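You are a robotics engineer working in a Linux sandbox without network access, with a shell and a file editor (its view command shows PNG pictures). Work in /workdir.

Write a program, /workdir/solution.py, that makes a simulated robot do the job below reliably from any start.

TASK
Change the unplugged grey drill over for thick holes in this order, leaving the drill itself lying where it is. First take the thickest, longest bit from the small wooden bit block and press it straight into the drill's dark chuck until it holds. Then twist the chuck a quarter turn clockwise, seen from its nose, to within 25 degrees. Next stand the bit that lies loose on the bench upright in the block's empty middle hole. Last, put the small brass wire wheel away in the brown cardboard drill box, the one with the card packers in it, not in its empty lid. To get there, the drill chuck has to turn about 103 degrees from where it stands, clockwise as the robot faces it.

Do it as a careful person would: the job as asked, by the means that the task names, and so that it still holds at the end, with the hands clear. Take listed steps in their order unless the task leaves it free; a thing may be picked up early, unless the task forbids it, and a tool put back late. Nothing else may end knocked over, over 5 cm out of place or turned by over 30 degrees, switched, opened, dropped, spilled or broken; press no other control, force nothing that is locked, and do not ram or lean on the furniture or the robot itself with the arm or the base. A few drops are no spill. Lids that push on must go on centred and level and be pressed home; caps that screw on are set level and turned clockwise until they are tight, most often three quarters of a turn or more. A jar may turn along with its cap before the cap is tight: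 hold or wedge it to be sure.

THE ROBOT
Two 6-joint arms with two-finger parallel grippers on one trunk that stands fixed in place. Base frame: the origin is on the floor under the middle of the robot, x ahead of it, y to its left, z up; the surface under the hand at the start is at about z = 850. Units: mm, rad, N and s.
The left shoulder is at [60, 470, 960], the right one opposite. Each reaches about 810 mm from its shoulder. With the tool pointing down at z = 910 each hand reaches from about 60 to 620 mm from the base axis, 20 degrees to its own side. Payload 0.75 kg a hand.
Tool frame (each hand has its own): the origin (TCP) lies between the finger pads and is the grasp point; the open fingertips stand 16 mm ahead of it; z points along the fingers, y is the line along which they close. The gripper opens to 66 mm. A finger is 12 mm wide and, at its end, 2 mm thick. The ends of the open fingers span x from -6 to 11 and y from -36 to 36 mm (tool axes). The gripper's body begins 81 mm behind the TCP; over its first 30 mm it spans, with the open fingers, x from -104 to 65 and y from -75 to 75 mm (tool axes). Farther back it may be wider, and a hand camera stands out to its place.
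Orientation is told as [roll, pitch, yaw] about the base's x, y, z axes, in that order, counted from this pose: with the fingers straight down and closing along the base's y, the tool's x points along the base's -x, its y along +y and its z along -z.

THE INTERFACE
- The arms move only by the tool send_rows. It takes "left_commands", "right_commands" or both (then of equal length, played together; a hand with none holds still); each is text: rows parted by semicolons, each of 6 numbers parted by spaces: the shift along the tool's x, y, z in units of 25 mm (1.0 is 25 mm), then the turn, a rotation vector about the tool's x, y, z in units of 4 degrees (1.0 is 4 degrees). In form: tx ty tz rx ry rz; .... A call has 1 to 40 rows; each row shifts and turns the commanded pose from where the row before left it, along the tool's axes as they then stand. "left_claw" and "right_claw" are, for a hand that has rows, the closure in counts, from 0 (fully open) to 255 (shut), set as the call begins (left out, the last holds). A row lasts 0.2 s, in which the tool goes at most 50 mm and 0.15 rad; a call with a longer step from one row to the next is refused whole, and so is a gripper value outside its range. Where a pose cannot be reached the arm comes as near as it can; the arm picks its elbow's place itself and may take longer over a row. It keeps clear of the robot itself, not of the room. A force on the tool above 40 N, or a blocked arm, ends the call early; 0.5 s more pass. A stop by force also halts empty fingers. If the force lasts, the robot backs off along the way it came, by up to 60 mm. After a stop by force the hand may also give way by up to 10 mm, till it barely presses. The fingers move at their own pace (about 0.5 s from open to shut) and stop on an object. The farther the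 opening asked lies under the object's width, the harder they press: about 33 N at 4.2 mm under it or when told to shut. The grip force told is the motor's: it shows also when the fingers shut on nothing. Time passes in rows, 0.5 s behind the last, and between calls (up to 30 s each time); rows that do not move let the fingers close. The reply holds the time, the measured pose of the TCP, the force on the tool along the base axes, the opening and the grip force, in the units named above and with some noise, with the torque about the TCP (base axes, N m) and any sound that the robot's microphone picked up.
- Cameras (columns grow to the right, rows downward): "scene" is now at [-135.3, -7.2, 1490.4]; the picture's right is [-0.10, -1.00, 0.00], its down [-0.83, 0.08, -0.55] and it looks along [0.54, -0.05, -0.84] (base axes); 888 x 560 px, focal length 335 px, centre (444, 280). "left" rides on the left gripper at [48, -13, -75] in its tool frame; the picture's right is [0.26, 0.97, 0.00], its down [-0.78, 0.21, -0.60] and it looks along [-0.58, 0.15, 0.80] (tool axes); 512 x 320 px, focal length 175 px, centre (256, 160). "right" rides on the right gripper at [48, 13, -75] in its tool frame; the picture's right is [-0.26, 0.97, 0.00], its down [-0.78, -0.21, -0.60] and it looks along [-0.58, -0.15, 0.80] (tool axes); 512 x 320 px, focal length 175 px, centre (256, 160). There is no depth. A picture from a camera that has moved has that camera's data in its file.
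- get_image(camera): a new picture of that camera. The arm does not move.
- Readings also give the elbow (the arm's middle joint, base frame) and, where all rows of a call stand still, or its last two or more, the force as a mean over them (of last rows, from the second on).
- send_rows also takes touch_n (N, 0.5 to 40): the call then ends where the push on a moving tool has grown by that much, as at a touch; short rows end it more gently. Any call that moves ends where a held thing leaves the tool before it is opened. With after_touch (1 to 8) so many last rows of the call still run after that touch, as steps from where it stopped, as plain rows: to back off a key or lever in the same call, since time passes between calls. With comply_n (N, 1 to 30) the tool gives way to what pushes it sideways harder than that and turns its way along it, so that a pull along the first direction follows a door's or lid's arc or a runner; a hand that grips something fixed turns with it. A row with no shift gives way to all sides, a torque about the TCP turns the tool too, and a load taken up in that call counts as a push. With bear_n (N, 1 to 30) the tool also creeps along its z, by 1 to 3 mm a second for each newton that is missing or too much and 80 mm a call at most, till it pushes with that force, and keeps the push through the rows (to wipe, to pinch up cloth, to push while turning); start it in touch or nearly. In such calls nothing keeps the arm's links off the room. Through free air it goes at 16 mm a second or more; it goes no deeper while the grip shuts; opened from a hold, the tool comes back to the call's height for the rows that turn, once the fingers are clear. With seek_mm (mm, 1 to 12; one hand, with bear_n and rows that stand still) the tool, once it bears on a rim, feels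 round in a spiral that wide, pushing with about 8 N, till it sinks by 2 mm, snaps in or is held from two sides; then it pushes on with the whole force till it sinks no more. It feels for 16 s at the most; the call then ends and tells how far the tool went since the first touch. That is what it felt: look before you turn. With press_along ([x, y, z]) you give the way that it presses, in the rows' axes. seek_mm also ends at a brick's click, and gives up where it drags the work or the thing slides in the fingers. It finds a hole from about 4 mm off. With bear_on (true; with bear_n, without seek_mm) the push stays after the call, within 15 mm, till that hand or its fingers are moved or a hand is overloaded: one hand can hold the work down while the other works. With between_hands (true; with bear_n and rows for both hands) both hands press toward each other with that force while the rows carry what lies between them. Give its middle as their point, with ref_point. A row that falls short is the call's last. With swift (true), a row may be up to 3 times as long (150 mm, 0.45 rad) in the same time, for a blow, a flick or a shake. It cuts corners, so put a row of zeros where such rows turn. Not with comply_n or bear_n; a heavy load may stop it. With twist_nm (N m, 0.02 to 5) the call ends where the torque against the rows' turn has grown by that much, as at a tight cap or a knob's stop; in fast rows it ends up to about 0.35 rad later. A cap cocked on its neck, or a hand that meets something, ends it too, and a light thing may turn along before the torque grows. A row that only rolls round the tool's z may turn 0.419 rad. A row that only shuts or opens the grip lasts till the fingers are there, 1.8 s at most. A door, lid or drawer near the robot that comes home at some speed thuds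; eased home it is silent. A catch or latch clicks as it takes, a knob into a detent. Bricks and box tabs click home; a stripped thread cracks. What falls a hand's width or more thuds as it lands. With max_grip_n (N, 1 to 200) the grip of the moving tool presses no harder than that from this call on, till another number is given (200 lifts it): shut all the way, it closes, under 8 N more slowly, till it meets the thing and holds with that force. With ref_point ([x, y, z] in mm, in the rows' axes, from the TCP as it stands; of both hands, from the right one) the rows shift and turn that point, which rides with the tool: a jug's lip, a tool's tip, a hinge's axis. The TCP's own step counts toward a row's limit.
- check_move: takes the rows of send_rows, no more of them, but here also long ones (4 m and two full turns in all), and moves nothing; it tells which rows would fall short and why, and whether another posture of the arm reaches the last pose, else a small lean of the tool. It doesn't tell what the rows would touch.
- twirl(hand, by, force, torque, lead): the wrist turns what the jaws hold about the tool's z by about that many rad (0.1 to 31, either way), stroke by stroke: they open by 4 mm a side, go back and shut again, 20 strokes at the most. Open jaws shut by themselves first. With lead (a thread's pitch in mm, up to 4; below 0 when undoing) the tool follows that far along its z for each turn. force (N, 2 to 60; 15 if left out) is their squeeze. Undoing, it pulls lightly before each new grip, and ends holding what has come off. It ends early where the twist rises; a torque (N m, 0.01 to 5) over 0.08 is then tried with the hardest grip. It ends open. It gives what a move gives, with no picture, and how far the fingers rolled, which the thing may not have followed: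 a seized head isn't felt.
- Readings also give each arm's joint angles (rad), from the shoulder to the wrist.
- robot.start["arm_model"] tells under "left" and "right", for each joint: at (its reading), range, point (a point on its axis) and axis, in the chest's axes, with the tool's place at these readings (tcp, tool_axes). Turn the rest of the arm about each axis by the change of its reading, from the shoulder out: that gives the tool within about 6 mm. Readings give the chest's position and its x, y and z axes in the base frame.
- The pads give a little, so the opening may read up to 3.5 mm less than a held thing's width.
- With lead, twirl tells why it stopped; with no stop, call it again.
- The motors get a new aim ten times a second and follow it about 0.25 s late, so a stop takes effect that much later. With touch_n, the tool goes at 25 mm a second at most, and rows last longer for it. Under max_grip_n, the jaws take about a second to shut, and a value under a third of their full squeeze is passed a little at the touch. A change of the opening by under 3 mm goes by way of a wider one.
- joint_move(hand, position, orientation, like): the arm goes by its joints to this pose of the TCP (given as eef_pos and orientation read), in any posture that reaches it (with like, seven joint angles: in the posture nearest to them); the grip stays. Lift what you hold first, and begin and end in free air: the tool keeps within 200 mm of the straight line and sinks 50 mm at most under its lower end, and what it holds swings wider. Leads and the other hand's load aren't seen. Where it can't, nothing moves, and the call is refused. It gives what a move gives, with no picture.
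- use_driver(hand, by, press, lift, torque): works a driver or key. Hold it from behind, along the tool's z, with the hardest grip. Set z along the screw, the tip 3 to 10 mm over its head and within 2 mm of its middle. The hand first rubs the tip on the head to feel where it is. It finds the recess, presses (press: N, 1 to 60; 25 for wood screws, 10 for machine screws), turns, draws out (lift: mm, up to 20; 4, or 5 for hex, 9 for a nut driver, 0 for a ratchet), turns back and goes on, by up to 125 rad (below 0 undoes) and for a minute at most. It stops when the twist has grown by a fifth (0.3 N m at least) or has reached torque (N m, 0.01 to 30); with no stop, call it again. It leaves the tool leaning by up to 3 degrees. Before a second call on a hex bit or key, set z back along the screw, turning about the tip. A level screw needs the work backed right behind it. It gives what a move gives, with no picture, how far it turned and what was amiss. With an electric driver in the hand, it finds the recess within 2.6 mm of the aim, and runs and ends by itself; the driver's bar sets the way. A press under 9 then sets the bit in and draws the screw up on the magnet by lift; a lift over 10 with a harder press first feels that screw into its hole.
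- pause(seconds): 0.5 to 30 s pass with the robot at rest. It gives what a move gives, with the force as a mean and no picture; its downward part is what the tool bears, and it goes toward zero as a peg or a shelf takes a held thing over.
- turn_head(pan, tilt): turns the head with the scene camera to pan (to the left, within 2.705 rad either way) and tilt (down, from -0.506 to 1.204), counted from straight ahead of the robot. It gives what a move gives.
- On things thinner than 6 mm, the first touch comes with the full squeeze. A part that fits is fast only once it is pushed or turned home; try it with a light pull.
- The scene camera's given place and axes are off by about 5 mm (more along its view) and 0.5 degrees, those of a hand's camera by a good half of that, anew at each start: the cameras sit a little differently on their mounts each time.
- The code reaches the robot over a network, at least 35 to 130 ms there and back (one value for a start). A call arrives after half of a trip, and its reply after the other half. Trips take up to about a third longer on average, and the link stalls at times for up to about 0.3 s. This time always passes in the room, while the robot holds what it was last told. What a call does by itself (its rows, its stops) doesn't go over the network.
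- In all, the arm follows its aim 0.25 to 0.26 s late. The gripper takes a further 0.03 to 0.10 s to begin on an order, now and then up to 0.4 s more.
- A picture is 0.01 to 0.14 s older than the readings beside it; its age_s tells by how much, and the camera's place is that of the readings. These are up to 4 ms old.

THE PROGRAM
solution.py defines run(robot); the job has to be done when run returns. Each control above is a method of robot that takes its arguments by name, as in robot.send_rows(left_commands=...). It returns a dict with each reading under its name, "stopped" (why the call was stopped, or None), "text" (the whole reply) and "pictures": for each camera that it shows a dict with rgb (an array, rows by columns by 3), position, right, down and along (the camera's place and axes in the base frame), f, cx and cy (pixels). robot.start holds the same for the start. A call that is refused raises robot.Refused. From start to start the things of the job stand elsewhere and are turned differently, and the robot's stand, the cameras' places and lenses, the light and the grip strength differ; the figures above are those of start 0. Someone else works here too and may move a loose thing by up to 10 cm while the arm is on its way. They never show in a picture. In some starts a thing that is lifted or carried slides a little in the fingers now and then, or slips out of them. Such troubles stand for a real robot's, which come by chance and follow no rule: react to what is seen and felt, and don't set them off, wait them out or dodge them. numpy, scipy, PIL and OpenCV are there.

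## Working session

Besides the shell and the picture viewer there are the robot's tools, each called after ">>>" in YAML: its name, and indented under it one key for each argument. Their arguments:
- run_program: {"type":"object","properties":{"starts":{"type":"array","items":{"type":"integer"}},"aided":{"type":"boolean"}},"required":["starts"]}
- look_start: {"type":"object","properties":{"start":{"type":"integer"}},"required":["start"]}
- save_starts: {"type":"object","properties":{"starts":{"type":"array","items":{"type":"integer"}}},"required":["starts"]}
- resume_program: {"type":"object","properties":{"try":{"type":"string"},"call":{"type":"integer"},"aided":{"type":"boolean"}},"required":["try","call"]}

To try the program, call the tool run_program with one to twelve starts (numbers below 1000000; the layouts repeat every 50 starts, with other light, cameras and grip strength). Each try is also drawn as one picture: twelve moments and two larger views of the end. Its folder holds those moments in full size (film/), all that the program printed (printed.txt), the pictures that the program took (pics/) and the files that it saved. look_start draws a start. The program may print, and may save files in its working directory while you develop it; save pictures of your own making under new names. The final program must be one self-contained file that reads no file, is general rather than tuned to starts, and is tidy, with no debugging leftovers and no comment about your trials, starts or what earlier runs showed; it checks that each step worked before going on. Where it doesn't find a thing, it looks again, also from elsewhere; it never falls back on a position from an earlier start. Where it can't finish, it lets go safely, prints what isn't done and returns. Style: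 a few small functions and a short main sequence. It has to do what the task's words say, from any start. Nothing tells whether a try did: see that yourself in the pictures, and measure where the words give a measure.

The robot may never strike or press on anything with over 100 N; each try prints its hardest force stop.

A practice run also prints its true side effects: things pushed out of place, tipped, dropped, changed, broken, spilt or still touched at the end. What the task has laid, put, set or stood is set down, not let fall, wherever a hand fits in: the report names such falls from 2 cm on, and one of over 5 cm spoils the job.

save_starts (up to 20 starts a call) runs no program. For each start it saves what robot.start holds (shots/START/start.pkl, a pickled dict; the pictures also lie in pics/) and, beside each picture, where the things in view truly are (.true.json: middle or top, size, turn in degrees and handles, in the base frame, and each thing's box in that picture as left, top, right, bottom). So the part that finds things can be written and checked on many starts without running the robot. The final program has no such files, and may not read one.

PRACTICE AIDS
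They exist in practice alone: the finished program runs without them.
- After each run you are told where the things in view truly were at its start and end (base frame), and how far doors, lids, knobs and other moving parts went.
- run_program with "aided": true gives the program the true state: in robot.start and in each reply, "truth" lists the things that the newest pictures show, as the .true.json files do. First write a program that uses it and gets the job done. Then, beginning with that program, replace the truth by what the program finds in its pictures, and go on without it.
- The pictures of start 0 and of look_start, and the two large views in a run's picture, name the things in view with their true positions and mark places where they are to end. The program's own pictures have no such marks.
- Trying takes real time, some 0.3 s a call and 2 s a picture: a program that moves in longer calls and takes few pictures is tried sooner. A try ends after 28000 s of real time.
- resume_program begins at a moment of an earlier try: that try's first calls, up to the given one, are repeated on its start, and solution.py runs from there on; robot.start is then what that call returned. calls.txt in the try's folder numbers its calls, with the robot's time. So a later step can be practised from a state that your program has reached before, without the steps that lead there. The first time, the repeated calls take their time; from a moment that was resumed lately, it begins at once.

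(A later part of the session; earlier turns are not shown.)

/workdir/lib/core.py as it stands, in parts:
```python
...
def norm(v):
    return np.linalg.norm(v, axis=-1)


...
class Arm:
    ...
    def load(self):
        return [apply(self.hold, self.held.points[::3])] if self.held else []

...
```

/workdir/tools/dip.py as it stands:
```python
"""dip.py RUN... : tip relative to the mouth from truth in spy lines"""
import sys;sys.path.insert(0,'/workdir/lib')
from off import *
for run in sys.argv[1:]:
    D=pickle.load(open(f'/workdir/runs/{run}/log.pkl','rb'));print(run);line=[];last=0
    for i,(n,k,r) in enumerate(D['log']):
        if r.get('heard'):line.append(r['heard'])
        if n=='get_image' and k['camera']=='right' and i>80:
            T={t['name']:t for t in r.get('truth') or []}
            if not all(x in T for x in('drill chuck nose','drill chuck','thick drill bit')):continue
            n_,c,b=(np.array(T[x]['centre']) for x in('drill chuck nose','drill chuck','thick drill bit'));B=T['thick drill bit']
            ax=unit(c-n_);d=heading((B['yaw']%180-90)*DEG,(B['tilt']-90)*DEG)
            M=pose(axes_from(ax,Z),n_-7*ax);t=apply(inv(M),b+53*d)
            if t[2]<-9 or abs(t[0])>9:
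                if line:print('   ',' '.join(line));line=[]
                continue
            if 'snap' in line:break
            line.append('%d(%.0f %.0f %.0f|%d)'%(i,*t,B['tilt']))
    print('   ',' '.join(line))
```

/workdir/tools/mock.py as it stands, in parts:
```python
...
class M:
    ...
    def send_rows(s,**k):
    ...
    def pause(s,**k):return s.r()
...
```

>>> run_program:
  starts: [101,104,107,113,122,130]

```text
start 101: the program ran to its end; ended at 480 s after 297 calls; force stops 0; side effects: none; picture: runs/030_start101/film.png
truly, at the start (base frame, mm): drill chuck nose middle [367.0, -70.0, 883.0], turned 90.0 degrees; drill chuck middle [387.0, -71.0, 883.0], turned to 1.0 degrees (shut 0.0, open 360.0); medium drill bit middle [316.0, -280.0, 853.0], turned -90.0 degrees; bit block slot top [343.0, -209.0, 857.0], turned -23.0 degrees; wire wheel middle [403.0, 71.0, 874.0], turned -71.0 degrees; cardboard drill box top [619.0, 210.0, 853.0], turned -85.0 degrees; thick drill bit middle [382.0, -225.0, 911.0], turned -23.0 degrees; thin drill bit middle [304.0, -193.0, 899.0], turned -23.0 degrees; grey drill cord middle [541.0, -265.0, 896.0]; drill bit block middle [343.0, -209.0, 865.0], turned -23.0 degrees; drill plug middle [584.0, -200.0, 871.0], turned -90.0 degrees; electric drill middle [494.0, -37.0, 877.0], turned 0.0 degrees; wood chip middle [543.0, -495.0, 852.0], turned -120.0 degrees; drill trigger middle [525.0, -24.0, 874.0], slid to -0.0 (shut 0.0, open 7.0); blue charger plug middle [644.0, -459.0, 867.0], turned 135.0 degrees; cartridge fuse middle [384.0, -620.0, 857.0], turned -80.0 degrees
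truly, at the end (base frame, mm): drill chuck nose middle [368.0, -73.0, 884.0], turned -89.0 degrees; drill chuck middle [388.0, -73.0, 884.0], turned to -94.5 degrees (shut 0.0, open 360.0); medium drill bit middle [337.0, -211.0, 905.0], turned -136.0 degrees; bit block slot top [337.0, -210.0, 857.0], turned -23.0 degrees; wire wheel middle [604.0, 252.0, 868.0], turned -102.0 degrees; cardboard drill box top [619.0, 210.0, 853.0], turned -85.0 degrees; cartridge fuse middle [384.0, -620.0, 857.0], turned -80.0 degrees; thin drill bit middle [298.0, -194.0, 899.0], turned -23.0 degrees; drill bit block middle [337.0, -210.0, 865.0], turned -23.0 degrees; timber batten middle [300.0, 720.0, 870.0], turned -88.0 degrees; cartridge fuse middle [384.0, -695.0, 857.0], turned -105.0 degrees; wood chip middle [543.0, -495.0, 852.0], turned -120.0 degrees; cardboard box lid middle [598.0, 465.0, 926.0], turned -85.0 degrees; grey drill cord middle [540.0, -265.0, 896.0]; marked pine block middle [490.0, 700.0, 867.0], turned -86.0 degrees; gate battery middle [495.0, -740.0, 897.0], turned -87.0 degrees
truly, parts that move: drill chuck turns from 0 (shut) to 360 (open) degrees: 1 at the start, -94.5 to 1.2 on the way, -94.5 at the end; drill trigger slides from 0 (shut) to 7 (open) mm: -0 at the start, -0 to -0 on the way, -0 at the end; blue charger black clamp lever turns from 0 (shut) to 28 (open) degrees: -0 at the start, -0 to -0 on the way, -0 at the end; multimeter dial turns from 0 (shut) to 180 (open) degrees: 0 at the start, 0 to 0 on the way, 0 at the end; charge rate knob turns from 0 (shut) to 120 (open) degrees: 60 at the start, 60 to 60 on the way, 60 at the end
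The job is done.

start 104: the program ran to its end; ended at 622 s after 407 calls; force stops 0; side effects: drill was pushed out of place; picture: runs/030_start104/film.png
truly, at the start (base frame, mm): drill chuck nose middle [417.0, -20.0, 883.0], turned 90.0 degrees; drill chuck middle [437.0, -21.0, 883.0], turned to 1.1 degrees (shut 0.0, open 360.0); medium drill bit middle [366.0, -230.0, 853.0], turned -90.0 degrees; bit block slot top [519.0, -146.0, 857.0], turned 27.0 degrees; wire wheel middle [395.0, 93.0, 874.0], turned 5.0 degrees; cardboard drill box top [669.0, 260.0, 853.0], turned -85.0 degrees; thin drill bit middle [482.0, -165.0, 899.0], turned 27.0 degrees; thick drill bit middle [556.0, -127.0, 911.0], turned 27.0 degrees; drill bit block middle [519.0, -146.0, 865.0], turned 27.0 degrees; electric drill middle [544.0, 13.0, 877.0], turned 0.0 degrees; drill trigger middle [575.0, 26.0, 874.0], slid to -0.0 (shut 0.0, open 7.0); grey drill cord middle [586.0, -212.0, 894.0]; drill plug middle [634.0, -150.0, 871.0], turned -89.0 degrees
truly, at the end (base frame, mm): drill chuck nose middle [193.0, -41.0, 884.0], turned 100.0 degrees; drill chuck middle [213.0, -37.0, 884.0], turned to -9.3 degrees (shut 0.0, open 360.0); medium drill bit middle [366.0, -230.0, 853.0], turned -90.0 degrees; bit block slot top [517.0, -147.0, 857.0], turned 27.0 degrees; wire wheel middle [330.0, 136.0, 865.0], turned -141.0 degrees; cardboard drill box top [669.0, 260.0, 853.0], turned -85.0 degrees; cartridge fuse middle [434.0, -570.0, 857.0], turned -80.0 degrees; cartridge fuse middle [434.0, -645.0, 857.0], turned -105.0 degrees; timber batten middle [350.0, 770.0, 870.0], turned -88.0 degrees; grey drill cord middle [495.0, -203.0, 873.0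]; wood chip middle [593.0, -445.0, 852.0], turned -120.0 degrees; gate battery middle [545.0, -690.0, 897.0], turned -87.0 degrees; cardboard box lid middle [648.0, 515.0, 926.0], turned -85.0 degrees
truly, parts that move: drill chuck turns from 0 (shut) to 360 (open) degrees: 1.1 at the start, -16.9 to 19 on the way, -9.3 at the end; drill trigger slides from 0 (shut) to 7 (open) mm: -0 at the start, -0 to -0 on the way, -0 at the end; inner bench outlet switch turns from 0 (shut) to 48 (open) degrees: 0 at the start, 0 to 0 on the way, 0 at the end; blue charger black clamp lever turns from 0 (shut) to 28 (open) degrees: -0 at the start, -0 to -0 on the way, -0 at the end; multimeter dial turns from 0 (shut) to 180 (open) degrees: 0 at the start, 0 to 0 on the way, 0 at the end; start key slides from 0 (shut) to 2 (open) mm: -0 at the start, -0 to -0 on the way, -0 at the end
Trying to press the thick bit into the chuck: the thick bit does not go home in the chuck
Trying to press the thick bit into the chuck: the drill is no longer where it was
Trying to press the thick bit into the chuck: the drill is no longer where it was
Trying to press the thick bit into the chuck: the thick bit does not go home in the chuck
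Trying to press the thick bit into the chuck: the drill is no longer where it was
Trying to press the thick bit into the chuck: the right arm was stopped (stopped in row 5 (right hand): the held thing left the tool; the commanded pose is now the measured one)
Trying to press the thick bit into the chuck: the drill is no longer where it was
Trying to press the thick bit into the chuck: the drill is no longer where it was
Trying to get the hands clear: the right arm was stopped (stopped in row 6 (right hand): the held thing left the tool; the commanded pose is now the measured one)
Not done: press the thick bit into the chuck; twist the chuck a quarter turn; stand the loose bit in the block's middle hole; put the wire wheel in the drill box

start 107: the program ran to its end; ended at 820 s after 543 calls; force stops 0; side effects: none; picture: runs/030_start107/film.png
truly, at the start (base frame, mm): drill chuck nose middle [355.0, 34.0, 874.0], turned 92.0 degrees; drill chuck middle [374.0, 27.0, 877.0], turned to 12.8 degrees (shut 0.0, open 360.0); medium drill bit middle [316.0, -180.0, 853.0], turned -90.0 degrees; bit block slot top [480.0, -162.0, 857.0], turned 66.0 degrees; wire wheel middle [446.0, 237.0, 874.0], turned 164.0 degrees; cardboard drill box top [619.0, 310.0, 853.0], turned -85.0 degrees; thin drill bit middle [463.0, -200.0, 899.0], turned 66.0 degrees; thick drill bit middle [497.0, -124.0, 911.0], turned 66.0 degrees; drill trigger middle [518.0, 22.0, 896.0], slid to -0.0 (shut 0.0, open 7.0); electric drill middle [485.0, 21.0, 892.0], turned -21.0 degrees; drill bit block middle [480.0, -162.0, 865.0], turned 66.0 degrees; grey drill cord middle [547.0, 20.0, 911.0]; drill plug middle [567.0, -114.0, 872.0], turned -102.0 degrees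; cardboard drill box middle [619.0, 310.0, 887.0], turned -85.0 degrees
truly, at the end (base frame, mm): drill chuck nose middle [365.0, 43.0, 875.0], turned -100.0 degrees; drill chuck middle [385.0, 40.0, 877.0], turned to -94.9 degrees (shut 0.0, open 360.0); medium drill bit middle [481.0, -146.0, 905.0], turned -76.0 degrees; bit block slot top [482.0, -146.0, 857.0], turned 67.0 degrees; wire wheel middle [576.0, 334.0, 868.0], turned 117.0 degrees; cardboard drill box top [619.0, 310.0, 853.0], turned -85.0 degrees; cartridge fuse middle [384.0, -520.0, 857.0], turned -80.0 degrees; cartridge fuse middle [384.0, -595.0, 857.0], turned -105.0 degrees; gate battery middle [495.0, -640.0, 897.0], turned -87.0 degrees; wood chip middle [543.0, -395.0, 852.0], turned -120.0 degrees; inner bench outlet switch middle [625.0, -595.0, 1033.0], turned to 0.0 degrees (shut 0.0, open 48.0); cardboard box lid middle [598.0, 565.0, 926.0], turned -85.0 degrees; timber batten middle [300.0, 820.0, 870.0], turned -88.0 degrees; drill bit block middle [482.0, -146.0, 865.0], turned 67.0 degrees; cardboard drill box middle [619.0, 310.0, 887.0], turned -85.0 degrees
truly, parts that move: drill chuck turns from 0 (shut) to 360 (open) degrees: 12.8 at the start, -94.9 to 12.8 on the way, -94.9 at the end; drill trigger slides from 0 (shut) to 7 (open) mm: -0 at the start, -0 to 2.5 on the way, -0 at the end; inner bench outlet switch turns from 0 (shut) to 48 (open) degrees: 0 at the start, 0 to 0 on the way, 0 at the end; blue charger black clamp lever turns from 0 (shut) to 28 (open) degrees: -0 at the start, -0 to -0 on the way, -0 at the end; multimeter dial turns from 0 (shut) to 180 (open) degrees: 0 at the start, 0 to 0 on the way, 0 at the end; outer bench outlet switch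 turns from 0 (shut) to 48 (open) degrees: 0 at the start, 0 to 0 on the way, 0 at the end; blue charger red clamp lever turns from 0 (shut) to 28 (open) degrees: -0 at the start, -0 to -0 on the way, -0 at the end
Trying to stand the loose bit in the block's middle hole: the loose bit does not find the hole
Trying to stand the loose bit in the block's middle hole: the loose bit does not find the hole
The job is done.

start 113: the program ran to its end; ended at 602 s after 382 calls; force stops 0; side effects: none; picture: runs/030_start113/film.png
truly, at the start (base frame, mm): drill chuck nose middle [367.0, -20.0, 884.0], turned 90.0 degrees; drill chuck middle [387.0, -20.0, 884.0], turned to 1.2 degrees (shut 0.0, open 360.0); medium drill bit middle [316.0, -230.0, 853.0], turned -90.0 degrees; bit block slot top [469.0, -357.0, 857.0], turned -135.0 degrees; wire wheel middle [410.0, 175.0, 874.0], turned -79.0 degrees; cardboard drill box top [619.0, 260.0, 853.0], turned -85.0 degrees; grey drill cord middle [527.0, -120.0, 917.0]; thick drill bit middle [439.0, -387.0, 911.0], turned -135.0 degrees; electric drill middle [494.0, 14.0, 877.0], turned 0.0 degrees; thin drill bit middle [499.0, -328.0, 899.0], turned -135.0 degrees; drill trigger middle [525.0, 26.0, 874.0], slid to -0.0 (shut 0.0, open 7.0); drill bit block middle [469.0, -357.0, 865.0], turned -135.0 degrees; drill plug middle [584.0, -150.0, 871.0], turned -90.0 degrees; wood chip middle [543.0, -445.0, 852.0], turned -120.0 degrees
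truly, at the end (base frame, mm): drill chuck nose middle [367.0, -18.0, 884.0], turned -91.0 degrees; drill chuck middle [388.0, -19.0, 884.0], turned to -95.2 degrees (shut 0.0, open 360.0); medium drill bit middle [471.0, -359.0, 905.0], turned 158.0 degrees; bit block slot top [471.0, -360.0, 857.0], turned -135.0 degrees; wire wheel middle [590.0, 285.0, 877.0], turned -136.0 degrees; cardboard drill box top [621.0, 260.0, 853.0], turned -85.0 degrees; cartridge fuse middle [384.0, -570.0, 857.0], turned -80.0 degrees; drill bit block middle [471.0, -360.0, 865.0], turned -135.0 degrees; cartridge fuse middle [384.0, -645.0, 857.0], turned -105.0 degrees; thin drill bit middle [501.0, -330.0, 899.0], turned -134.0 degrees; wood chip middle [543.0, -445.0, 852.0], turned -120.0 degrees; timber batten middle [300.0, 770.0, 870.0], turned -88.0 degrees; gate battery middle [495.0, -690.0, 897.0], turned -87.0 degrees; cardboard box lid middle [598.0, 515.0, 926.0], turned -85.0 degrees; inner bench outlet switch middle [625.0, -645.0, 1033.0], turned to 0.0 degrees (shut 0.0, open 48.0); marked pine block middle [490.0, 750.0, 867.0], turned -86.0 degrees
truly, parts that move: drill chuck turns from 0 (shut) to 360 (open) degrees: 1.2 at the start, -95.2 to 1.4 on the way, -95.2 at the end; drill trigger slides from 0 (shut) to 7 (open) mm: -0 at the start, -0 to -0 on the way, -0 at the end; inner bench outlet switch turns from 0 (shut) to 48 (open) degrees: 0 at the start, 0 to 0 on the way, 0 at the end; blue charger black clamp lever turns from 0 (shut) to 28 (open) degrees: -0 at the start, -0 to -0 on the way, -0 at the end; multimeter dial turns from 0 (shut) to 180 (open) degrees: 0 at the start, 0 to 0 on the way, 0 at the end; blue charger red clamp lever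 turns from 0 (shut) to 28 (open) degrees: -0 at the start, -0 to -0 on the way, -0 at the end; charge rate knob turns from 0 (shut) to 120 (open) degrees: 60 at the start, 60 to 60 on the way, 60 at the end
Trying to stand the loose bit in the block's middle hole: the loose bit has slid in the fingers
Trying to put the wire wheel in the drill box: the wire wheel is no longer where it was
The job is done.

start 122: the program ran to its end; ended at 652 s after 468 calls; force stops 0; side effects: none; picture: runs/030_start122/film.png
truly, at the start (base frame, mm): drill chuck nose middle [355.0, -16.0, 874.0], turned 92.0 degrees; drill chuck middle [374.0, -23.0, 877.0], turned to 12.8 degrees (shut 0.0, open 360.0); medium drill bit middle [316.0, -230.0, 853.0], turned -90.0 degrees; bit block slot top [456.0, -192.0, 857.0], turned -17.0 degrees; wire wheel middle [304.0, 179.0, 874.0], turned -119.0 degrees; cardboard drill box top [619.0, 260.0, 853.0], turned -85.0 degrees; thin drill bit middle [416.0, -180.0, 899.0], turned -17.0 degrees; thick drill bit middle [496.0, -204.0, 911.0], turned -17.0 degrees; drill bit block middle [456.0, -192.0, 865.0], turned -17.0 degrees; electric drill middle [485.0, -29.0, 892.0], turned -21.0 degrees; drill trigger middle [518.0, -28.0, 896.0], slid to -0.0 (shut 0.0, open 7.0); grey drill cord middle [547.0, -30.0, 911.0]; drill plug middle [567.0, -164.0, 872.0], turned -102.0 degrees; wood chip middle [543.0, -445.0, 852.0], turned -120.0 degrees; cardboard drill box middle [619.0, 260.0, 887.0], turned -85.0 degrees
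truly, at the end (base frame, mm): drill chuck nose middle [368.0, -25.0, 874.0], turned -102.0 degrees; drill chuck middle [388.0, -29.0, 876.0], turned to -83.9 degrees (shut 0.0, open 360.0); medium drill bit middle [452.0, -192.0, 905.0], turned 95.0 degrees; bit block slot top [452.0, -192.0, 857.0], turned -17.0 degrees; wire wheel middle [603.0, 292.0, 868.0], turned -114.0 degrees; cardboard drill box top [619.0, 260.0, 853.0], turned -85.0 degrees; cartridge fuse middle [384.0, -570.0, 857.0], turned -80.0 degrees; cartridge fuse middle [384.0, -645.0, 857.0], turned -105.0 degrees; thin drill bit middle [411.0, -180.0, 899.0], turned -17.0 degrees; wood chip middle [543.0, -445.0, 852.0], turned -120.0 degrees; gate battery middle [495.0, -690.0, 897.0], turned -87.0 degrees; timber batten middle [300.0, 770.0, 870.0], turned -88.0 degrees; drill bit block middle [452.0, -192.0, 865.0], turned -17.0 degrees; cardboard box lid middle [598.0, 515.0, 926.0], turned -85.0 degrees; inner bench outlet switch middle [625.0, -645.0, 1033.0], turned to 0.0 degrees (shut 0.0, open 48.0); marked pine block middle [490.0, 750.0, 867.0], turned -86.0 degrees
truly, parts that move: drill chuck turns from 0 (shut) to 360 (open) degrees: 12.8 at the start, -83.9 to 15.5 on the way, -83.9 at the end; drill trigger slides from 0 (shut) to 7 (open) mm: -0 at the start, -0 to 2.3 on the way, -0 at the end; inner bench outlet switch turns from 0 (shut) to 48 (open) degrees: 0 at the start, 0 to 0 on the way, 0 at the end; blue charger black clamp lever turns from 0 (shut) to 28 (open) degrees: -0 at the start, -0 to -0 on the way, -0 at the end; start key slides from 0 (shut) to 2 (open) mm: -0 at the start, -0 to -0 on the way, -0 at the end; multimeter dial turns from 0 (shut)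 to 180 (open) degrees: 0 at the start, 0 to 0 on the way, 0 at the end; charge rate knob turns from 0 (shut) to 120 (open) degrees: 60 at the start, 60 to 60 on the way, 60 at the end
Trying to press the thick bit into the chuck: the thick bit does not find the chuck's mouth
Trying to stand the loose bit in the block's middle hole: the loose bit is no longer where it was
The job is done.

start 130: the program ran to its end; ended at 450 s after 288 calls; force stops 0; side effects: none; picture: runs/030_start130/film.png
truly, at the start (base frame, mm): drill chuck nose middle [367.0, -70.0, 883.0], turned 90.0 degrees; drill chuck middle [387.0, -70.0, 883.0], turned to 1.0 degrees (shut 0.0, open 360.0); medium drill bit middle [316.0, -280.0, 853.0], turned -90.0 degrees; bit block slot top [393.0, -421.0, 857.0], turned -12.0 degrees; wire wheel middle [342.0, 6.0, 874.0], turned -168.0 degrees; cardboard drill box top [619.0, 210.0, 853.0], turned -85.0 degrees; thin drill bit middle [352.0, -412.0, 899.0], turned -12.0 degrees; thick drill bit middle [434.0, -430.0, 911.0], turned -12.0 degrees; drill bit block middle [393.0, -421.0, 865.0], turned -12.0 degrees; grey drill cord middle [544.0, -270.0, 897.0]; timber batten middle [300.0, 720.0, 870.0], turned -88.0 degrees; cardboard box lid middle [598.0, 465.0, 926.0], turned -85.0 degrees; drill plug middle [584.0, -200.0, 871.0], turned -90.0 degrees; electric drill middle [494.0, -36.0, 877.0], turned 0.0 degrees; marked pine block middle [490.0, 700.0, 867.0], turned -86.0 degrees; drill trigger middle [525.0, -24.0, 874.0], slid to -0.0 (shut 0.0, open 7.0)
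truly, at the end (base frame, mm): drill chuck nose middle [367.0, -71.0, 884.0], turned -90.0 degrees; drill chuck middle [387.0, -71.0, 884.0], turned to -92.6 degrees (shut 0.0, open 360.0); medium drill bit middle [398.0, -420.0, 905.0], turned -3.0 degrees; bit block slot top [397.0, -420.0, 857.0], turned -15.0 degrees; wire wheel middle [604.0, 241.0, 868.0], turned 117.0 degrees; cardboard drill box top [619.0, 210.0, 853.0], turned -85.0 degrees; thin drill bit middle [356.0, -409.0, 899.0], turned -15.0 degrees; drill bit block middle [397.0, -420.0, 865.0], turned -15.0 degrees; cartridge fuse middle [384.0, -620.0, 857.0], turned -80.0 degrees; timber batten middle [300.0, 720.0, 870.0], turned -88.0 degrees; cartridge fuse middle [384.0, -695.0, 857.0], turned -105.0 degrees; wood chip middle [543.0, -495.0, 852.0], turned -120.0 degrees; grey drill cord middle [544.0, -270.0, 897.0]; cardboard box lid middle [598.0, 465.0, 926.0], turned -85.0 degrees; marked pine block middle [490.0, 700.0, 867.0], turned -86.0 degrees; gate battery middle [495.0, -740.0, 897.0], turned -87.0 degrees
truly, parts that move: drill chuck turns from 0 (shut) to 360 (open) degrees: 1 at the start, -92.6 to 1.2 on the way, -92.6 at the end; drill trigger slides from 0 (shut) to 7 (open) mm: -0 at the start, -0 to -0 on the way, -0 at the end; blue charger black clamp lever turns from 0 (shut) to 28 (open) degrees: -0 at the start, -0 to -0 on the way, -0 at the end; inner bench outlet switch turns from 0 (shut) to 48 (open) degrees: 0 at the start, 0 to 0 on the way, 0 at the end; multimeter dial turns from 0 (shut) to 180 (open) degrees: 0 at the start, 0 to 0 on the way, 0 at the end
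The job is done.
```

```bash
cd /workdir; cp solution.py /tmp/sol_030.py; sed -n 78,175p runs/030_start104/calls.txt | awk '{printf "%s:%s:%s ", $1,$2,substr($4,1,4)}'; echo; ls runs/030_start104/pics | grep png | tr '\n' ' '; cat runs/030_start104/pics/$(ls runs/030_start104/pics | grep json | sed -n 25p)
```

```text
78:144.2:paus 79:144.3:get_ 80:148.8:send 81:157.8:send 82:158.6:join 83:159.8:paus 84:159.9:get_ 85:164.8:send 86:165.9:paus 87:166.0:get_ 88:167.6:paus 89:167.7:get_ 90:169.2:paus 91:169.4:get_ 92:171.8:send 93:172.6:join 94:173.5:join 95:174.3:join 96:175.2:join 97:176.0:join 98:176.9:join 99:177.9:send 100:178.8:send 101:179.8:send 102:180.7:send 103:181.7:send 104:182.8:paus 105:182.9:get_ 106:184.6:paus 107:184.7:get_ 108:186.8:send 109:187.9:paus 110:188.1:get_ 111:189.5:paus 112:189.6:get_ 113:191.5:send 114:192.4:join 115:193.2:join 116:194.1:join 117:194.9:join 118:195.7:join 119:196.6:join 120:197.6:send 121:198.4:join 122:199.4:send 123:200.3:send 124:201.4:paus 125:201.6:get_ 126:203.1:paus 127:203.3:get_ 128:204.6:send 129:205.8:paus 130:205.9:get_ 131:207.5:paus 132:207.7:get_ 133:209.2:join 134:210.3:paus 135:210.4:get_ 136:212.1:paus 137:212.2:get_ 138:213.6:join 139:214.7:paus 140:214.9:get_ 141:216.6:paus 142:216.7:get_ 143:218.0:join 144:219.1:paus 145:219.2:get_ 146:220.8:paus 147:221.0:get_ 148:222.3:join 149:223.4:paus 150:223.5:get_ 151:225.3:paus 152:225.4:get_ 153:226.7:join 154:227.8:paus 155:228.0:get_ 156:229.7:paus 157:229.8:get_ 158:231.1:send 159:232.2:paus 160:232.4:get_ 161:234.0:paus 162:234.1:get_ 163:235.5:send 164:236.6:paus 165:236.7:get_ 166:238.3:paus 167:238.4:get_ 168:239.7:send 169:240.8:paus 170:241.0:get_ 171:242.6:paus 172:242.7:get_ 173:244.1:send 174:245.2:paus 175:245.3:get_ 
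000_left.png 000_right.png 000_scene.png 007_scene.png 010_left.png 014_left.png 018_left.png 021_left.png 025_left.png 029_left.png 033_left.png 038_right.png 041_right.png 045_right.png 049_right.png 052_right.png 056_right.png 060_right.png 062_scene.png 065_right.png 069_right.png 073_right.png 078_right.png 092_left.png 095_left.png 102_right.png 105_left.png 108_right.png 110_left.png 130_right.png 132_left.png 136_right.png 138_left.png 155_right.png 157_left.png 161_right.png 164_left.png 167_right.png 169_left.png 172_right.png 174_left.png 178_right.png 180_left.png 183_right.png 185_left.png 188_right.png 190_left.png 195_right.png 197_left.png 201_right.png 203_left.png 207_right.png 209_left.png 214_right.png 216_left.png 224_left.png 227_left.png 233_right.png 236_left.png 238_right.png 240_left.png 248_left.png 252_left.png 257_right.png 261_left.png 263_right.png 265_left.png 272_left.png 276_left.png 281_right.png 284_left.png 287_right.png 289_left.png 305_right.png 308_left.png 311_right.png 313_left.png 316_right.png 318_left.png 321_right.png 323_left.png 326_right.png 329_left.png 332_right.png 334_left.png 337_right.png 339_left.png 344_left.png 348_left.png 353_right.png 356_left.png 358_right.png 360_left.png 369_right.png 372_right.png 377_right.png 380_right.png 383_right.png 387_right.png 390_right.png 395_right.png 403_left.png 406_left.png 411_right.png 414_left.png 416_right.png 419_left.png 426_left.png 429_left.png 434_right.png 438_left.png 440_right.png 442_left.png 449_scene.png {"position": [504.1, 70.7, 1090.2], "right": [-0.915, -0.3677, 0.1661], "down": [-0.3461, 0.9269, 0.1451], "along": [-0.2074, 0.0753, -0.9753], "f": 174.9, "cx": 256.0, "cy": 160.0, "age_s": 0.038}
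```

View /workdir/runs/030_start104/film.png

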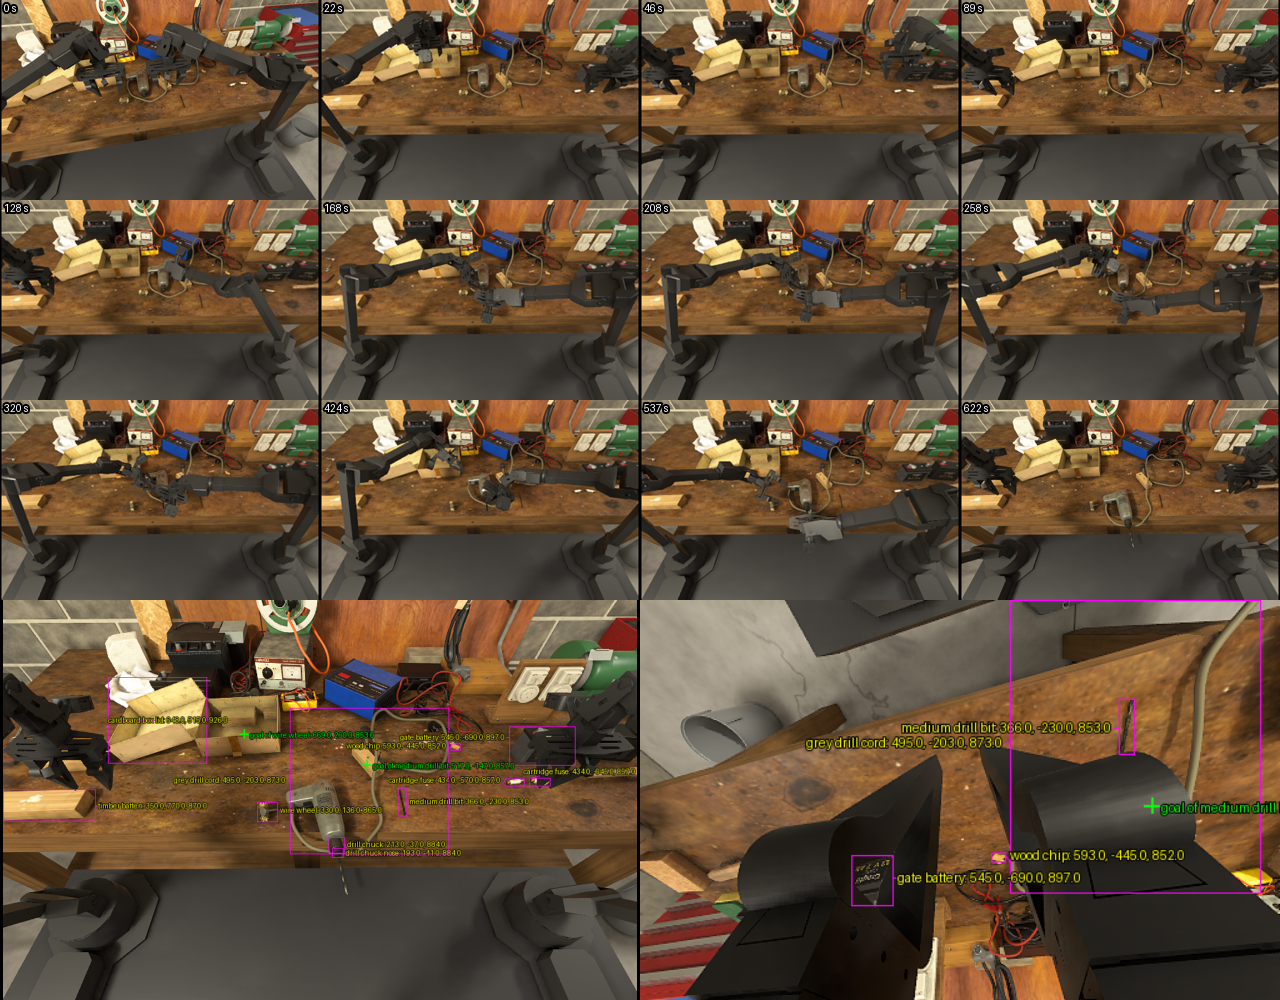

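```bash
cd /workdir; sed -n 173,182p runs/030_start104/calls.txt; python3 tools/dip.py 027_start{52,58,65,68,91,94} 2>&1 | cut -c1-420; python3 - <<'E'
import cv2,numpy as np,pickle,glob
ims=[cv2.resize(cv2.imread(f'/workdir/runs/030_start104/pics/{k}_left.png')[60:240,110:350],None,fx=1.75,fy=1.75,interpolation=cv2.INTER_CUBIC) for k in (174,180,185,190,197,203,209,216,236)]
ims=[(255*(i/255.)**.7).astype(np.uint8) for i in ims]
cv2.imwrite('/workdir/view/a.png',np.vstack([np.hstack(ims[i:i+3]) for i in (0,3,6)]))
for f in sorted(glob.glob('/workdir/runs/02[3-7]*/log.pkl')):
    D=pickle.load(open(f,'rb'))
    sn=[(i+1,n,r['heard']) for i,(n,k,r) in enumerate(D['log']) if 'snap' in str(r.get('heard')) or 'snap' in r.get('text','')]
    tg=[(i+1,t['now']) for i,(n,k,r) in enumerate(D['log']) for t in r.get('truth') or [] if t['name']=='drill trigger' and t.get('now',0)>.5]
    print(f.split('/')[-2],sn,tg[:3],max([t[1] for t in tg],default=0),len(tg))
E
```

```text
173 244.1 s send_rows
174 245.2 s pause
175 245.3 s get_image
176 247.0 s pause
177 247.1 s get_image
178 248.7 s send_rows
179 250.9 s send_rows
180 253.0 s send_rows
181 254.6 s send_rows
182 258.0 s send_rows
027_start52
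    96(-1 0 4|80) 101(-3 0 -4|80) 112(-0 0 3|80) 117(-1 0 3|76) 122(-0 0 3|81) 127(-1 1 6|87) 132(-1 -0 10|88) snap
027_start58
    114(-1 -14 5|88) 119(-1 2 10|90) 124(-0 7 13|91) snap
027_start65
    98(-1 4 0|85) 103(-4 2 -9|85) 117(-1 2 3|86) 122(-3 4 -9|85) 134(2 -1 -1|88)
    157(1 3 3|86) 162(0 3 3|84) 167(0 -1 5|90) 172(-1 -3 9|93) snap
027_start68
    snap
    130(0 1 12|90) 133(0 1 12|90) 138(0 1 12|90) 151(0 -0 12|90) 164(0 -0 12|90) 176(0 -0 12|90) 179(0 -0 12|90) 183(0 -0 12|90) 186(0 -0 12|90) 190(0 -0 12|90) 200(0 -0 12|90) 213(0 -0 12|90) 218(0 -0 12|90) 236(0 -0 12|90) thud, thud, thud, thud
027_start91
    100(-0 12 1|80) 105(-1 11 -8|79) 123(-0 12 2|80) 128(-1 11 -7|80) 144(-0 12 2|80) 149(-1 14 2|78) 154(-0 8 5|83) 159(0 -1 8|90) 164(0 0 12|90) snap
027_start94
    105(-0 -5 1|85) 110(1 -7 -7|85) 126(-0 -4 3|85) 131(-0 -5 3|85)
    171(-0 -4 3|87) 176(-1 -6 -4|87) 193(2 -3 -1|88) 198(1 -2 -1|90) 203(0 4 2|94) 208(-0 11 6|97) 213(0 11 10|97) snap
023_start15 [] [(162, 1.2), (163, 0.9)] 1.2 2
023_start16 [] [(146, 1.2), (149, 1.8), (150, 1.8)] 4.1 116
023_start18 [] [] 0 0
023_start19 [(139, 'send_rows', 'snap')] [(113, 0.6)] 0.6 1
023_start2 [(147, 'joint_move', 'snap')] [] 0 0
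023_start22 [] [] 0 0
023_start26 [] [] 0 0
023_start5 [(114, 'joint_move', 'snap')] [] 0 0
023_start6 [(113, 'joint_move', 'snap')] [] 0 0
024_start15 [] [(106, 1.7), (107, 1.5), (108, 2.4)] 3.2 43
024_start16 [(178, 'send_rows', 'snap')] [(106, 0.9)] 0.9 1
024_start18 [(138, 'joint_move', 'snap')] [] 0 0
024_start22 [] [] 0 0
024_start26 [(147, 'joint_move', 'snap')] [] 0 0
024_start30 [(118, 'send_rows', 'snap')] [] 0 0
025_start15 [(185, 'pause', 'snap')] [(110, 1.7), (111, 1.6), (117, 1.0)] 1.7 6
025_start22 [(199, 'joint_move', 'snap')] [] 0 0
025_start24 [(127, 'joint_move', 'snap')] [] 0 0
025_start28 [] [(161, 2.2)] 2.2 1
025_start32 [(192, 'joint_move', 'snap')] [(100, 0.6)] 0.6 1
025_start38 [(209, 'joint_move', 'snap')] [] 0 0
026_start15 [] [] 0 0
026_start26 [] [] 0 0
026_start28 [] [(97, 0.6)] 0.6 1
026_start38 [] [(97, 0.7)] 0.7 1
026_start40 [] [] 0 0
027_start52 [(136, 'joint_move', 'snap')] [] 0 0
027_start58 [(128, 'joint_move', 'snap')] [] 0 0
027_start65 [(177, 'pause', 'snap')] [(95, 1.4), (116, 1.3), (119, 1.3)] 1.5 28
027_start68 [(121, 'joint_move', 'snap')] [] 0 0
027_start91 [(168, 'joint_move', 'snap')] [] 0 0
027_start94 [(217, 'joint_move', 'snap')] [(133, 2.0), (134, 1.9), (135, 1.3)] 2.0 3
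```

View /workdir/view/a.png

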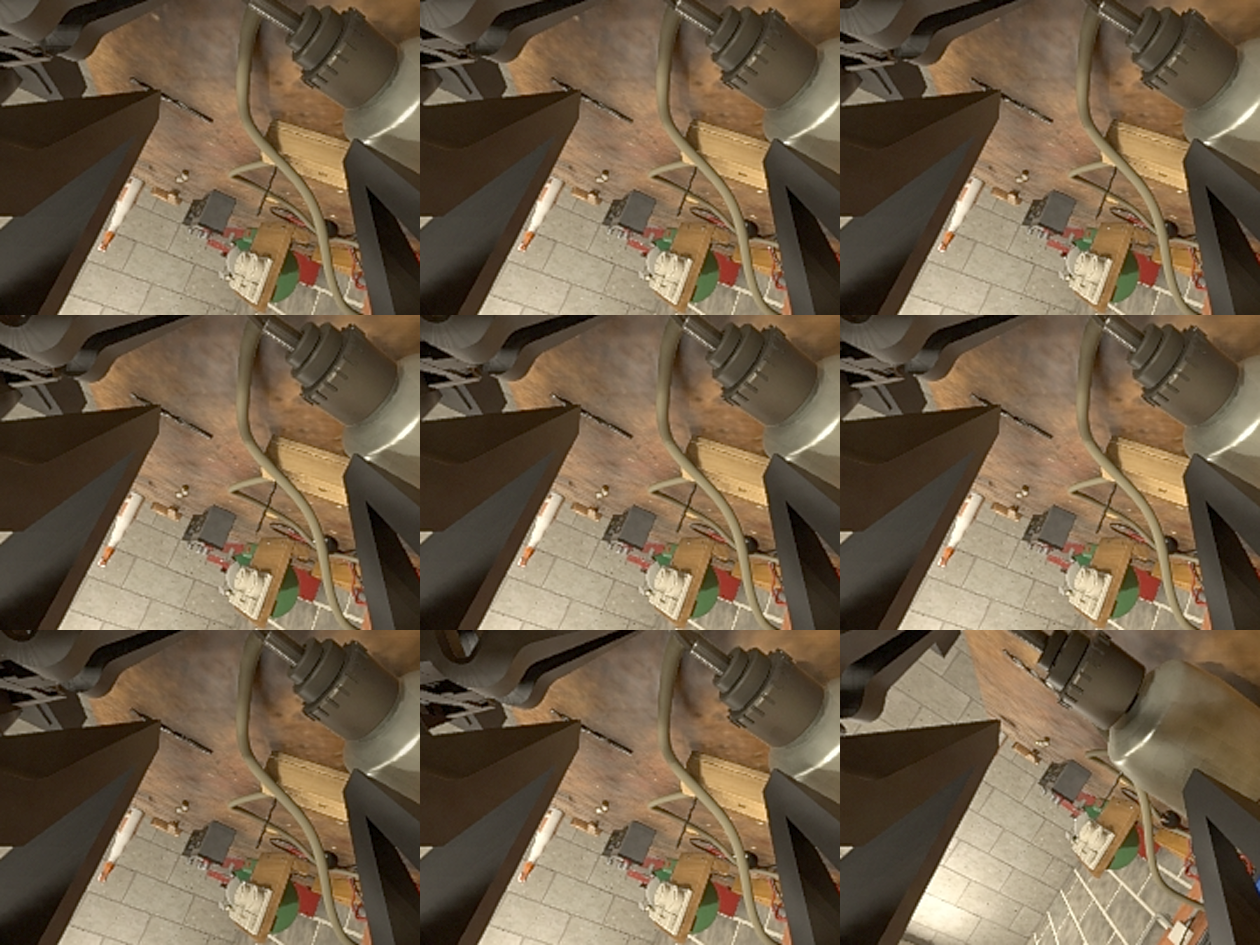

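```bash
cd /workdir; cat > solution.py <<'E'
import numpy as np
from scipy.spatial.transform import Rotation
def run(robot):
    def show(n,r):
        T={t['name']:t for t in r.get('truth') or []}
        print(n,r.get('time'),r.get('right_eef_pos'),r.get('right_force'),r.get('heard'),[T[k]['centre'] for k in('drill chuck nose','thick drill bit') if k in T]);return r
    show('start',robot.start);print(list(robot.start),robot.start['text'][:300])
    for i in range(2): r=show('pause',robot.pause(seconds=1))
    A=Rotation.from_euler('xyz',r['right_orientation']).as_matrix()@np.diag([-1.,1,-1])
    d=A.T@[-4,0,0]/25
    for i in range(6): show('pull',robot.send_rows(right_commands='%f %f %f 0 0 0'%tuple(d)))
E
python3 - <<'E'
import pickle
D=pickle.load(open('/workdir/runs/027_start91/log.pkl','rb'))
for i in (165,166,167,168):
    n,k,r=D['log'][i];print(n,list(r),repr(r['text'][:150]),repr(r['text'][-200:]))
E
```

```text
pause ['stopped', 'text', 'time', 'left_eef_pos', 'left_orientation', 'left_force', 'left_mean force', 'left_ft_torque', 'left_width', 'left_grip_force', 'left_joint angles', 'left_elbow', 'right_eef_pos', 'right_orientation', 'right_force', 'right_mean force', 'right_ft_torque', 'right_width', 'right_grip_force', 'right_joint angles', 'right_elbow', 'chest position', 'chest axes', 'head pan, tilt', 'truth'] 'time: 230.8\nleft_eef_pos: [362.5, 5.9, 945.1]\nleft_orientation: [-0.221, -0.698, -1.284]\nleft_force: [-0.7, 0.9, 0.9]\nleft_mean force: [-0.7, 0.86, 0.' '0.0, 1.899, -1.501, 0.789, -0.365]\nright_elbow: [102.2, -289.7, 1201.2]\nchest position: [-0.2, -0.1, 960.0]\nchest axes: [[1.0, 0.0, 0.0], [0.0, 1.0, 0.0], [0.0, 0.0, 1.0]]\nhead pan, tilt: [0.0, 0.901]'
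get_image ['stopped', 'text', 'taken', 'truth'] 'taken' 'taken'
joint_move ['stopped', 'text', 'time', 'left_eef_pos', 'left_orientation', 'left_force', 'left_ft_torque', 'left_width', 'left_grip_force', 'left_joint angles', 'left_elbow', 'right_eef_pos', 'right_orientation', 'right_force', 'right_ft_torque', 'right_width', 'right_grip_force', 'right_joint angles', 'right_elbow', 'chest position', 'chest axes', 'head pan, tilt', 'heard', 'truth'] 'time: 232.1\nleft_eef_pos: [362.5, 5.9, 945.0]\nleft_orientation: [-0.221, -0.698, -1.284]\nleft_force: [-1.3, 1.1, 0.9]\nleft_ft_torque: [-0.01, 0.0, 0.0' ', 0.808, -0.36]\nright_elbow: [101.4, -282.9, 1201.2]\nchest position: [-0.3, -0.1, 960.0]\nchest axes: [[1.0, 0.0, 0.0001], [0.0, 1.0, 0.0], [-0.0001, 0.0, 1.0]]\nhead pan, tilt: [0.0, 0.901]\nheard: snap'
pause ['stopped', 'text', 'time', 'left_eef_pos', 'left_orientation', 'left_force', 'left_mean force', 'left_ft_torque', 'left_width', 'left_grip_force', 'left_joint angles', 'left_elbow', 'right_eef_pos', 'right_orientation', 'right_force', 'right_mean force', 'right_ft_torque', 'right_width', 'right_grip_force', 'right_joint angles', 'right_elbow', 'chest position', 'chest axes', 'head pan, tilt', 'truth'] 'time: 233.2\nleft_eef_pos: [362.5, 5.9, 945.0]\nleft_orientation: [-0.221, -0.698, -1.284]\nleft_force: [-1.0, 0.8, 0.6]\nleft_mean force: [-0.94, 0.64, 0' '.888, -1.503, 0.808, -0.36]\nright_elbow: [101.4, -282.9, 1201.2]\nchest position: [-0.3, -0.1, 960.0]\nchest axes: [[1.0, 0.0, 0.0001], [0.0, 1.0, 0.0], [-0.0001, 0.0, 1.0]]\nhead pan, tilt: [0.0, 0.901]'
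```

>>> resume_program:
  try: "030_start104"
  call: 177
  aided: true

```text
start 104: the program ran to its end; ended at 252 s after 8 calls; force stops 0; side effects: bit is still touched; picture: runs/031_start104/film.png
truly, at the start (base frame, mm): drill chuck nose middle [417.0, -20.0, 883.0], turned 90.0 degrees; drill chuck middle [437.0, -21.0, 883.0], turned to 1.1 degrees (shut 0.0, open 360.0); medium drill bit middle [366.0, -230.0, 853.0], turned -90.0 degrees; bit block slot top [519.0, -146.0, 857.0], turned 27.0 degrees; wire wheel middle [395.0, 93.0, 874.0], turned 5.0 degrees; cardboard drill box top [669.0, 260.0, 853.0], turned -85.0 degrees; thin drill bit middle [482.0, -165.0, 899.0], turned 27.0 degrees; thick drill bit middle [556.0, -127.0, 911.0], turned 27.0 degrees; drill bit block middle [519.0, -146.0, 865.0], turned 27.0 degrees; electric drill middle [544.0, 13.0, 877.0], turned 0.0 degrees; drill trigger middle [575.0, 26.0, 874.0], slid to -0.0 (shut 0.0, open 7.0); grey drill cord middle [586.0, -212.0, 894.0]; drill plug middle [634.0, -150.0, 871.0], turned -89.0 degrees
truly, at the end (base frame, mm): drill chuck nose middle [415.0, -19.0, 884.0], turned 89.0 degrees; drill chuck middle [436.0, -19.0, 884.0], turned to -0.9 degrees (shut 0.0, open 360.0); medium drill bit middle [366.0, -230.0, 853.0], turned -90.0 degrees; bit block slot top [517.0, -147.0, 857.0], turned 27.0 degrees; wire wheel middle [395.0, 93.0, 874.0], turned 5.0 degrees; cardboard drill box top [669.0, 260.0, 853.0], turned -85.0 degrees; thick drill bit middle [368.0, -19.0, 884.0], turned -91.0 degrees; electric drill middle [542.0, 14.0, 877.0], turned -1.0 degrees; drill trigger middle [573.0, 27.0, 874.0], slid to -0.0 (shut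 0.0, open 7.0); thin drill bit middle [479.0, -166.0, 899.0], turned 27.0 degrees; drill bit block middle [517.0, -147.0, 865.0], turned 27.0 degrees; grey drill cord middle [585.0, -210.0, 893.0]; drill plug middle [634.0, -150.0, 871.0], turned -89.0 degrees; cardboard drill box middle [669.0, 260.0, 887.0], turned -85.0 degrees; small card packer middle [763.0, 173.0, 867.0], turned -85.0 degrees; multimeter dial middle [834.0, 64.0, 889.0], turned to 0.0 degrees (shut 0.0, open 180.0)
truly, parts that move: drill chuck turns from 0 (shut) to 360 (open) degrees: 1.1 at the start, -1.3 to 1.1 on the way, -0.9 at the end; drill trigger slides from 0 (shut) to 7 (open) mm: -0 at the start, -0 to -0 on the way, -0 at the end; inner bench outlet switch turns from 0 (shut) to 48 (open) degrees: 0 at the start, 0 to 0 on the way, 0 at the end; blue charger black clamp lever turns from 0 (shut) to 28 (open) degrees: -0 at the start, -0 to -0 on the way, -0 at the end; multimeter dial turns from 0 (shut) to 180 (open) degrees: 0 at the start, 0 to 0 on the way, 0 at the end
start 243.7 [375.3, -20.2, 880.1] [0.7, 15.8, -6.1] None [[422.0, -11.0, 884.0], [375.0, -8.0, 884.0]]
['stopped', 'text', 'time', 'left_eef_pos', 'left_orientation', 'left_force', 'left_ft_torque', 'left_width', 'left_grip_force', 'left_joint angles', 'left_elbow', 'right_eef_pos', 'right_orientation', 'right_force', 'right_ft_torque', 'right_width', 'right_grip_force', 'right_joint angles', 'right_elbow', 'chest position', 'chest axes', 'head pan, tilt', 'taken', 'truth', 'pictures', 'arm_model'] taken
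pause 245.3 [375.3, -20.5, 880.2] [0.7, 14.3, -6.6] None [[423.0, -11.0, 884.0], [375.0, -9.0, 884.0]]
pause 247.0 [375.5, -20.7, 880.3] [0.2, 13.6, -6.0] None [[423.0, -12.0, 884.0], [375.0, -9.0, 884.0]]
pull 247.8 [375.5, -21.1, 880.3] [6.1, 18.9, -6.4] None [[423.0, -12.0, 884.0], [375.0, -9.0, 884.0]]
pull 248.7 [375.5, -23.4, 880.3] [8.6, 19.6, -6.7] None [[423.0, -13.0, 884.0], [375.0, -12.0, 884.0]]
pull 249.5 [375.1, -26.0, 880.3] [11.3, 19.0, -7.6] None [[422.0, -15.0, 884.0], [375.0, -14.0, 884.0]]
pull 250.3 [374.3, -28.2, 880.3] [13.3, 19.3, -9.0] None [[422.0, -17.0, 884.0], [374.0, -16.0, 884.0]]
pull 251.1 [371.3, -29.5, 880.4] [13.5, 18.7, -8.2] None [[419.0, -18.0, 884.0], [371.0, -18.0, 884.0]]
pull 252.0 [368.0, -30.1, 880.5] [13.8, 17.1, -9.2] None [[416.0, -19.0, 884.0], [368.0, -18.0, 884.0]]
```

```bash
cd /workdir; cat > tools/depths.py <<'E'
"""depths.py RUN... : true depth of the thick bit over the calls (by distance to the nose), with the drill's x shift"""
import sys,pickle,numpy as np
for run in sys.argv[1:]:
    D=pickle.load(open(f'/workdir/runs/{run}/log.pkl','rb'));line=[];last=None;n0=None
    for i,(n,k,r) in enumerate(D['log']):
        T={t['name']:t for t in r.get('truth') or []}
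        if all(x in T for x in('drill chuck nose','thick drill bit','drill chuck')):
            a,c,b=(np.array(T[x]['centre']) for x in('drill chuck nose','drill chuck','thick drill bit'));n0=a if n0 is None else n0
            d=(60-np.linalg.norm(a-b)+80.5-np.linalg.norm(c-b))/2
            if d>5 and (last is None or abs(d-last[0])>.9 or np.abs(a-last[1]).max()>2 or r.get('heard')):line.append('%d:%.1f(%d,%d)'%(i+1,d,*(a-n0)[:2]));last=d,a
            if d<0 and last is not None:line.append('out');last=None
        if 'snap' in str(r.get('heard')):line.append('SNAP');break
    print(run,' '.join(line)[:400])
E
python3 tools/depths.py $(ls runs | grep -E '^02[0-7]') 2>&1
```

```text
020_start0 82:5.2(0,2) 83:10.1(-1,1) 84:6.6(3,2) 85:8.2(6,4) 87:13.0(6,5) SNAP
020_start2 130:7.2(0,4) 131:9.2(0,4) 132:10.2(0,3) 133:12.7(-1,3) SNAP
021_start16 112:6.9(3,-2) 115:8.2(3,-1) 119:9.8(3,0) 121:13.1(5,2) SNAP
021_start4 108:5.2(0,0) 109:6.2(0,0) 111:9.2(0,0) 112:10.2(0,0) 114:12.7(0,-1) 115:12.8(0,-1) SNAP
022_start0 138:7.4(0,1) 139:9.5(1,0) 141:10.4(1,0) 144:12.9(2,1) SNAP
022_start10 142:12.6(0,0) 172:13.7(0,0) 175:10.6(0,0) out
022_start3 
022_start7 162:6.2(10,-1) 165:8.4(10,-1) 168:11.8(10,-1) 169:12.7(10,-1) 171:13.1(13,3) SNAP
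023_start15 
023_start16 208:10.9(34,33) 211:12.3(34,33) 215:12.2(35,36) 217:12.2(35,33) 221:12.4(38,31) 223:22.7(38,35) 228:6.1(38,35) out
023_start18 
023_start19 127:5.1(3,-1) 130:6.9(3,-1) 133:8.3(3,-1) 136:9.8(3,-1) 137:11.0(3,-1) 139:12.9(4,0) SNAP
023_start2 138:5.2(0,0) 141:9.2(0,0) 144:12.2(0,0) 145:13.2(0,0) 147:12.2(1,-1) SNAP
023_start22 
023_start26 
023_start5 105:5.2(0,0) 107:6.2(0,0) 108:8.2(0,0) 111:10.2(0,0) 114:12.2(0,0) SNAP
023_start6 107:5.2(0,0) 110:10.2(0,0) 113:12.7(0,-1) SNAP
Traceback (most recent call last):
  File "/workdir/tools/depths.py", line 4, in <module>
    D=pickle.load(open(f'/workdir/runs/{run}/log.pkl','rb'));line=[];last=None;n0=None
                  ~~~~^^^^^^^^^^^^^^^^^^^^^^^^^^^^^^^^^^^^^
FileNotFoundError: [Errno 2] No such file or directory: '/workdir/runs/023_start8/log.pkl'
```

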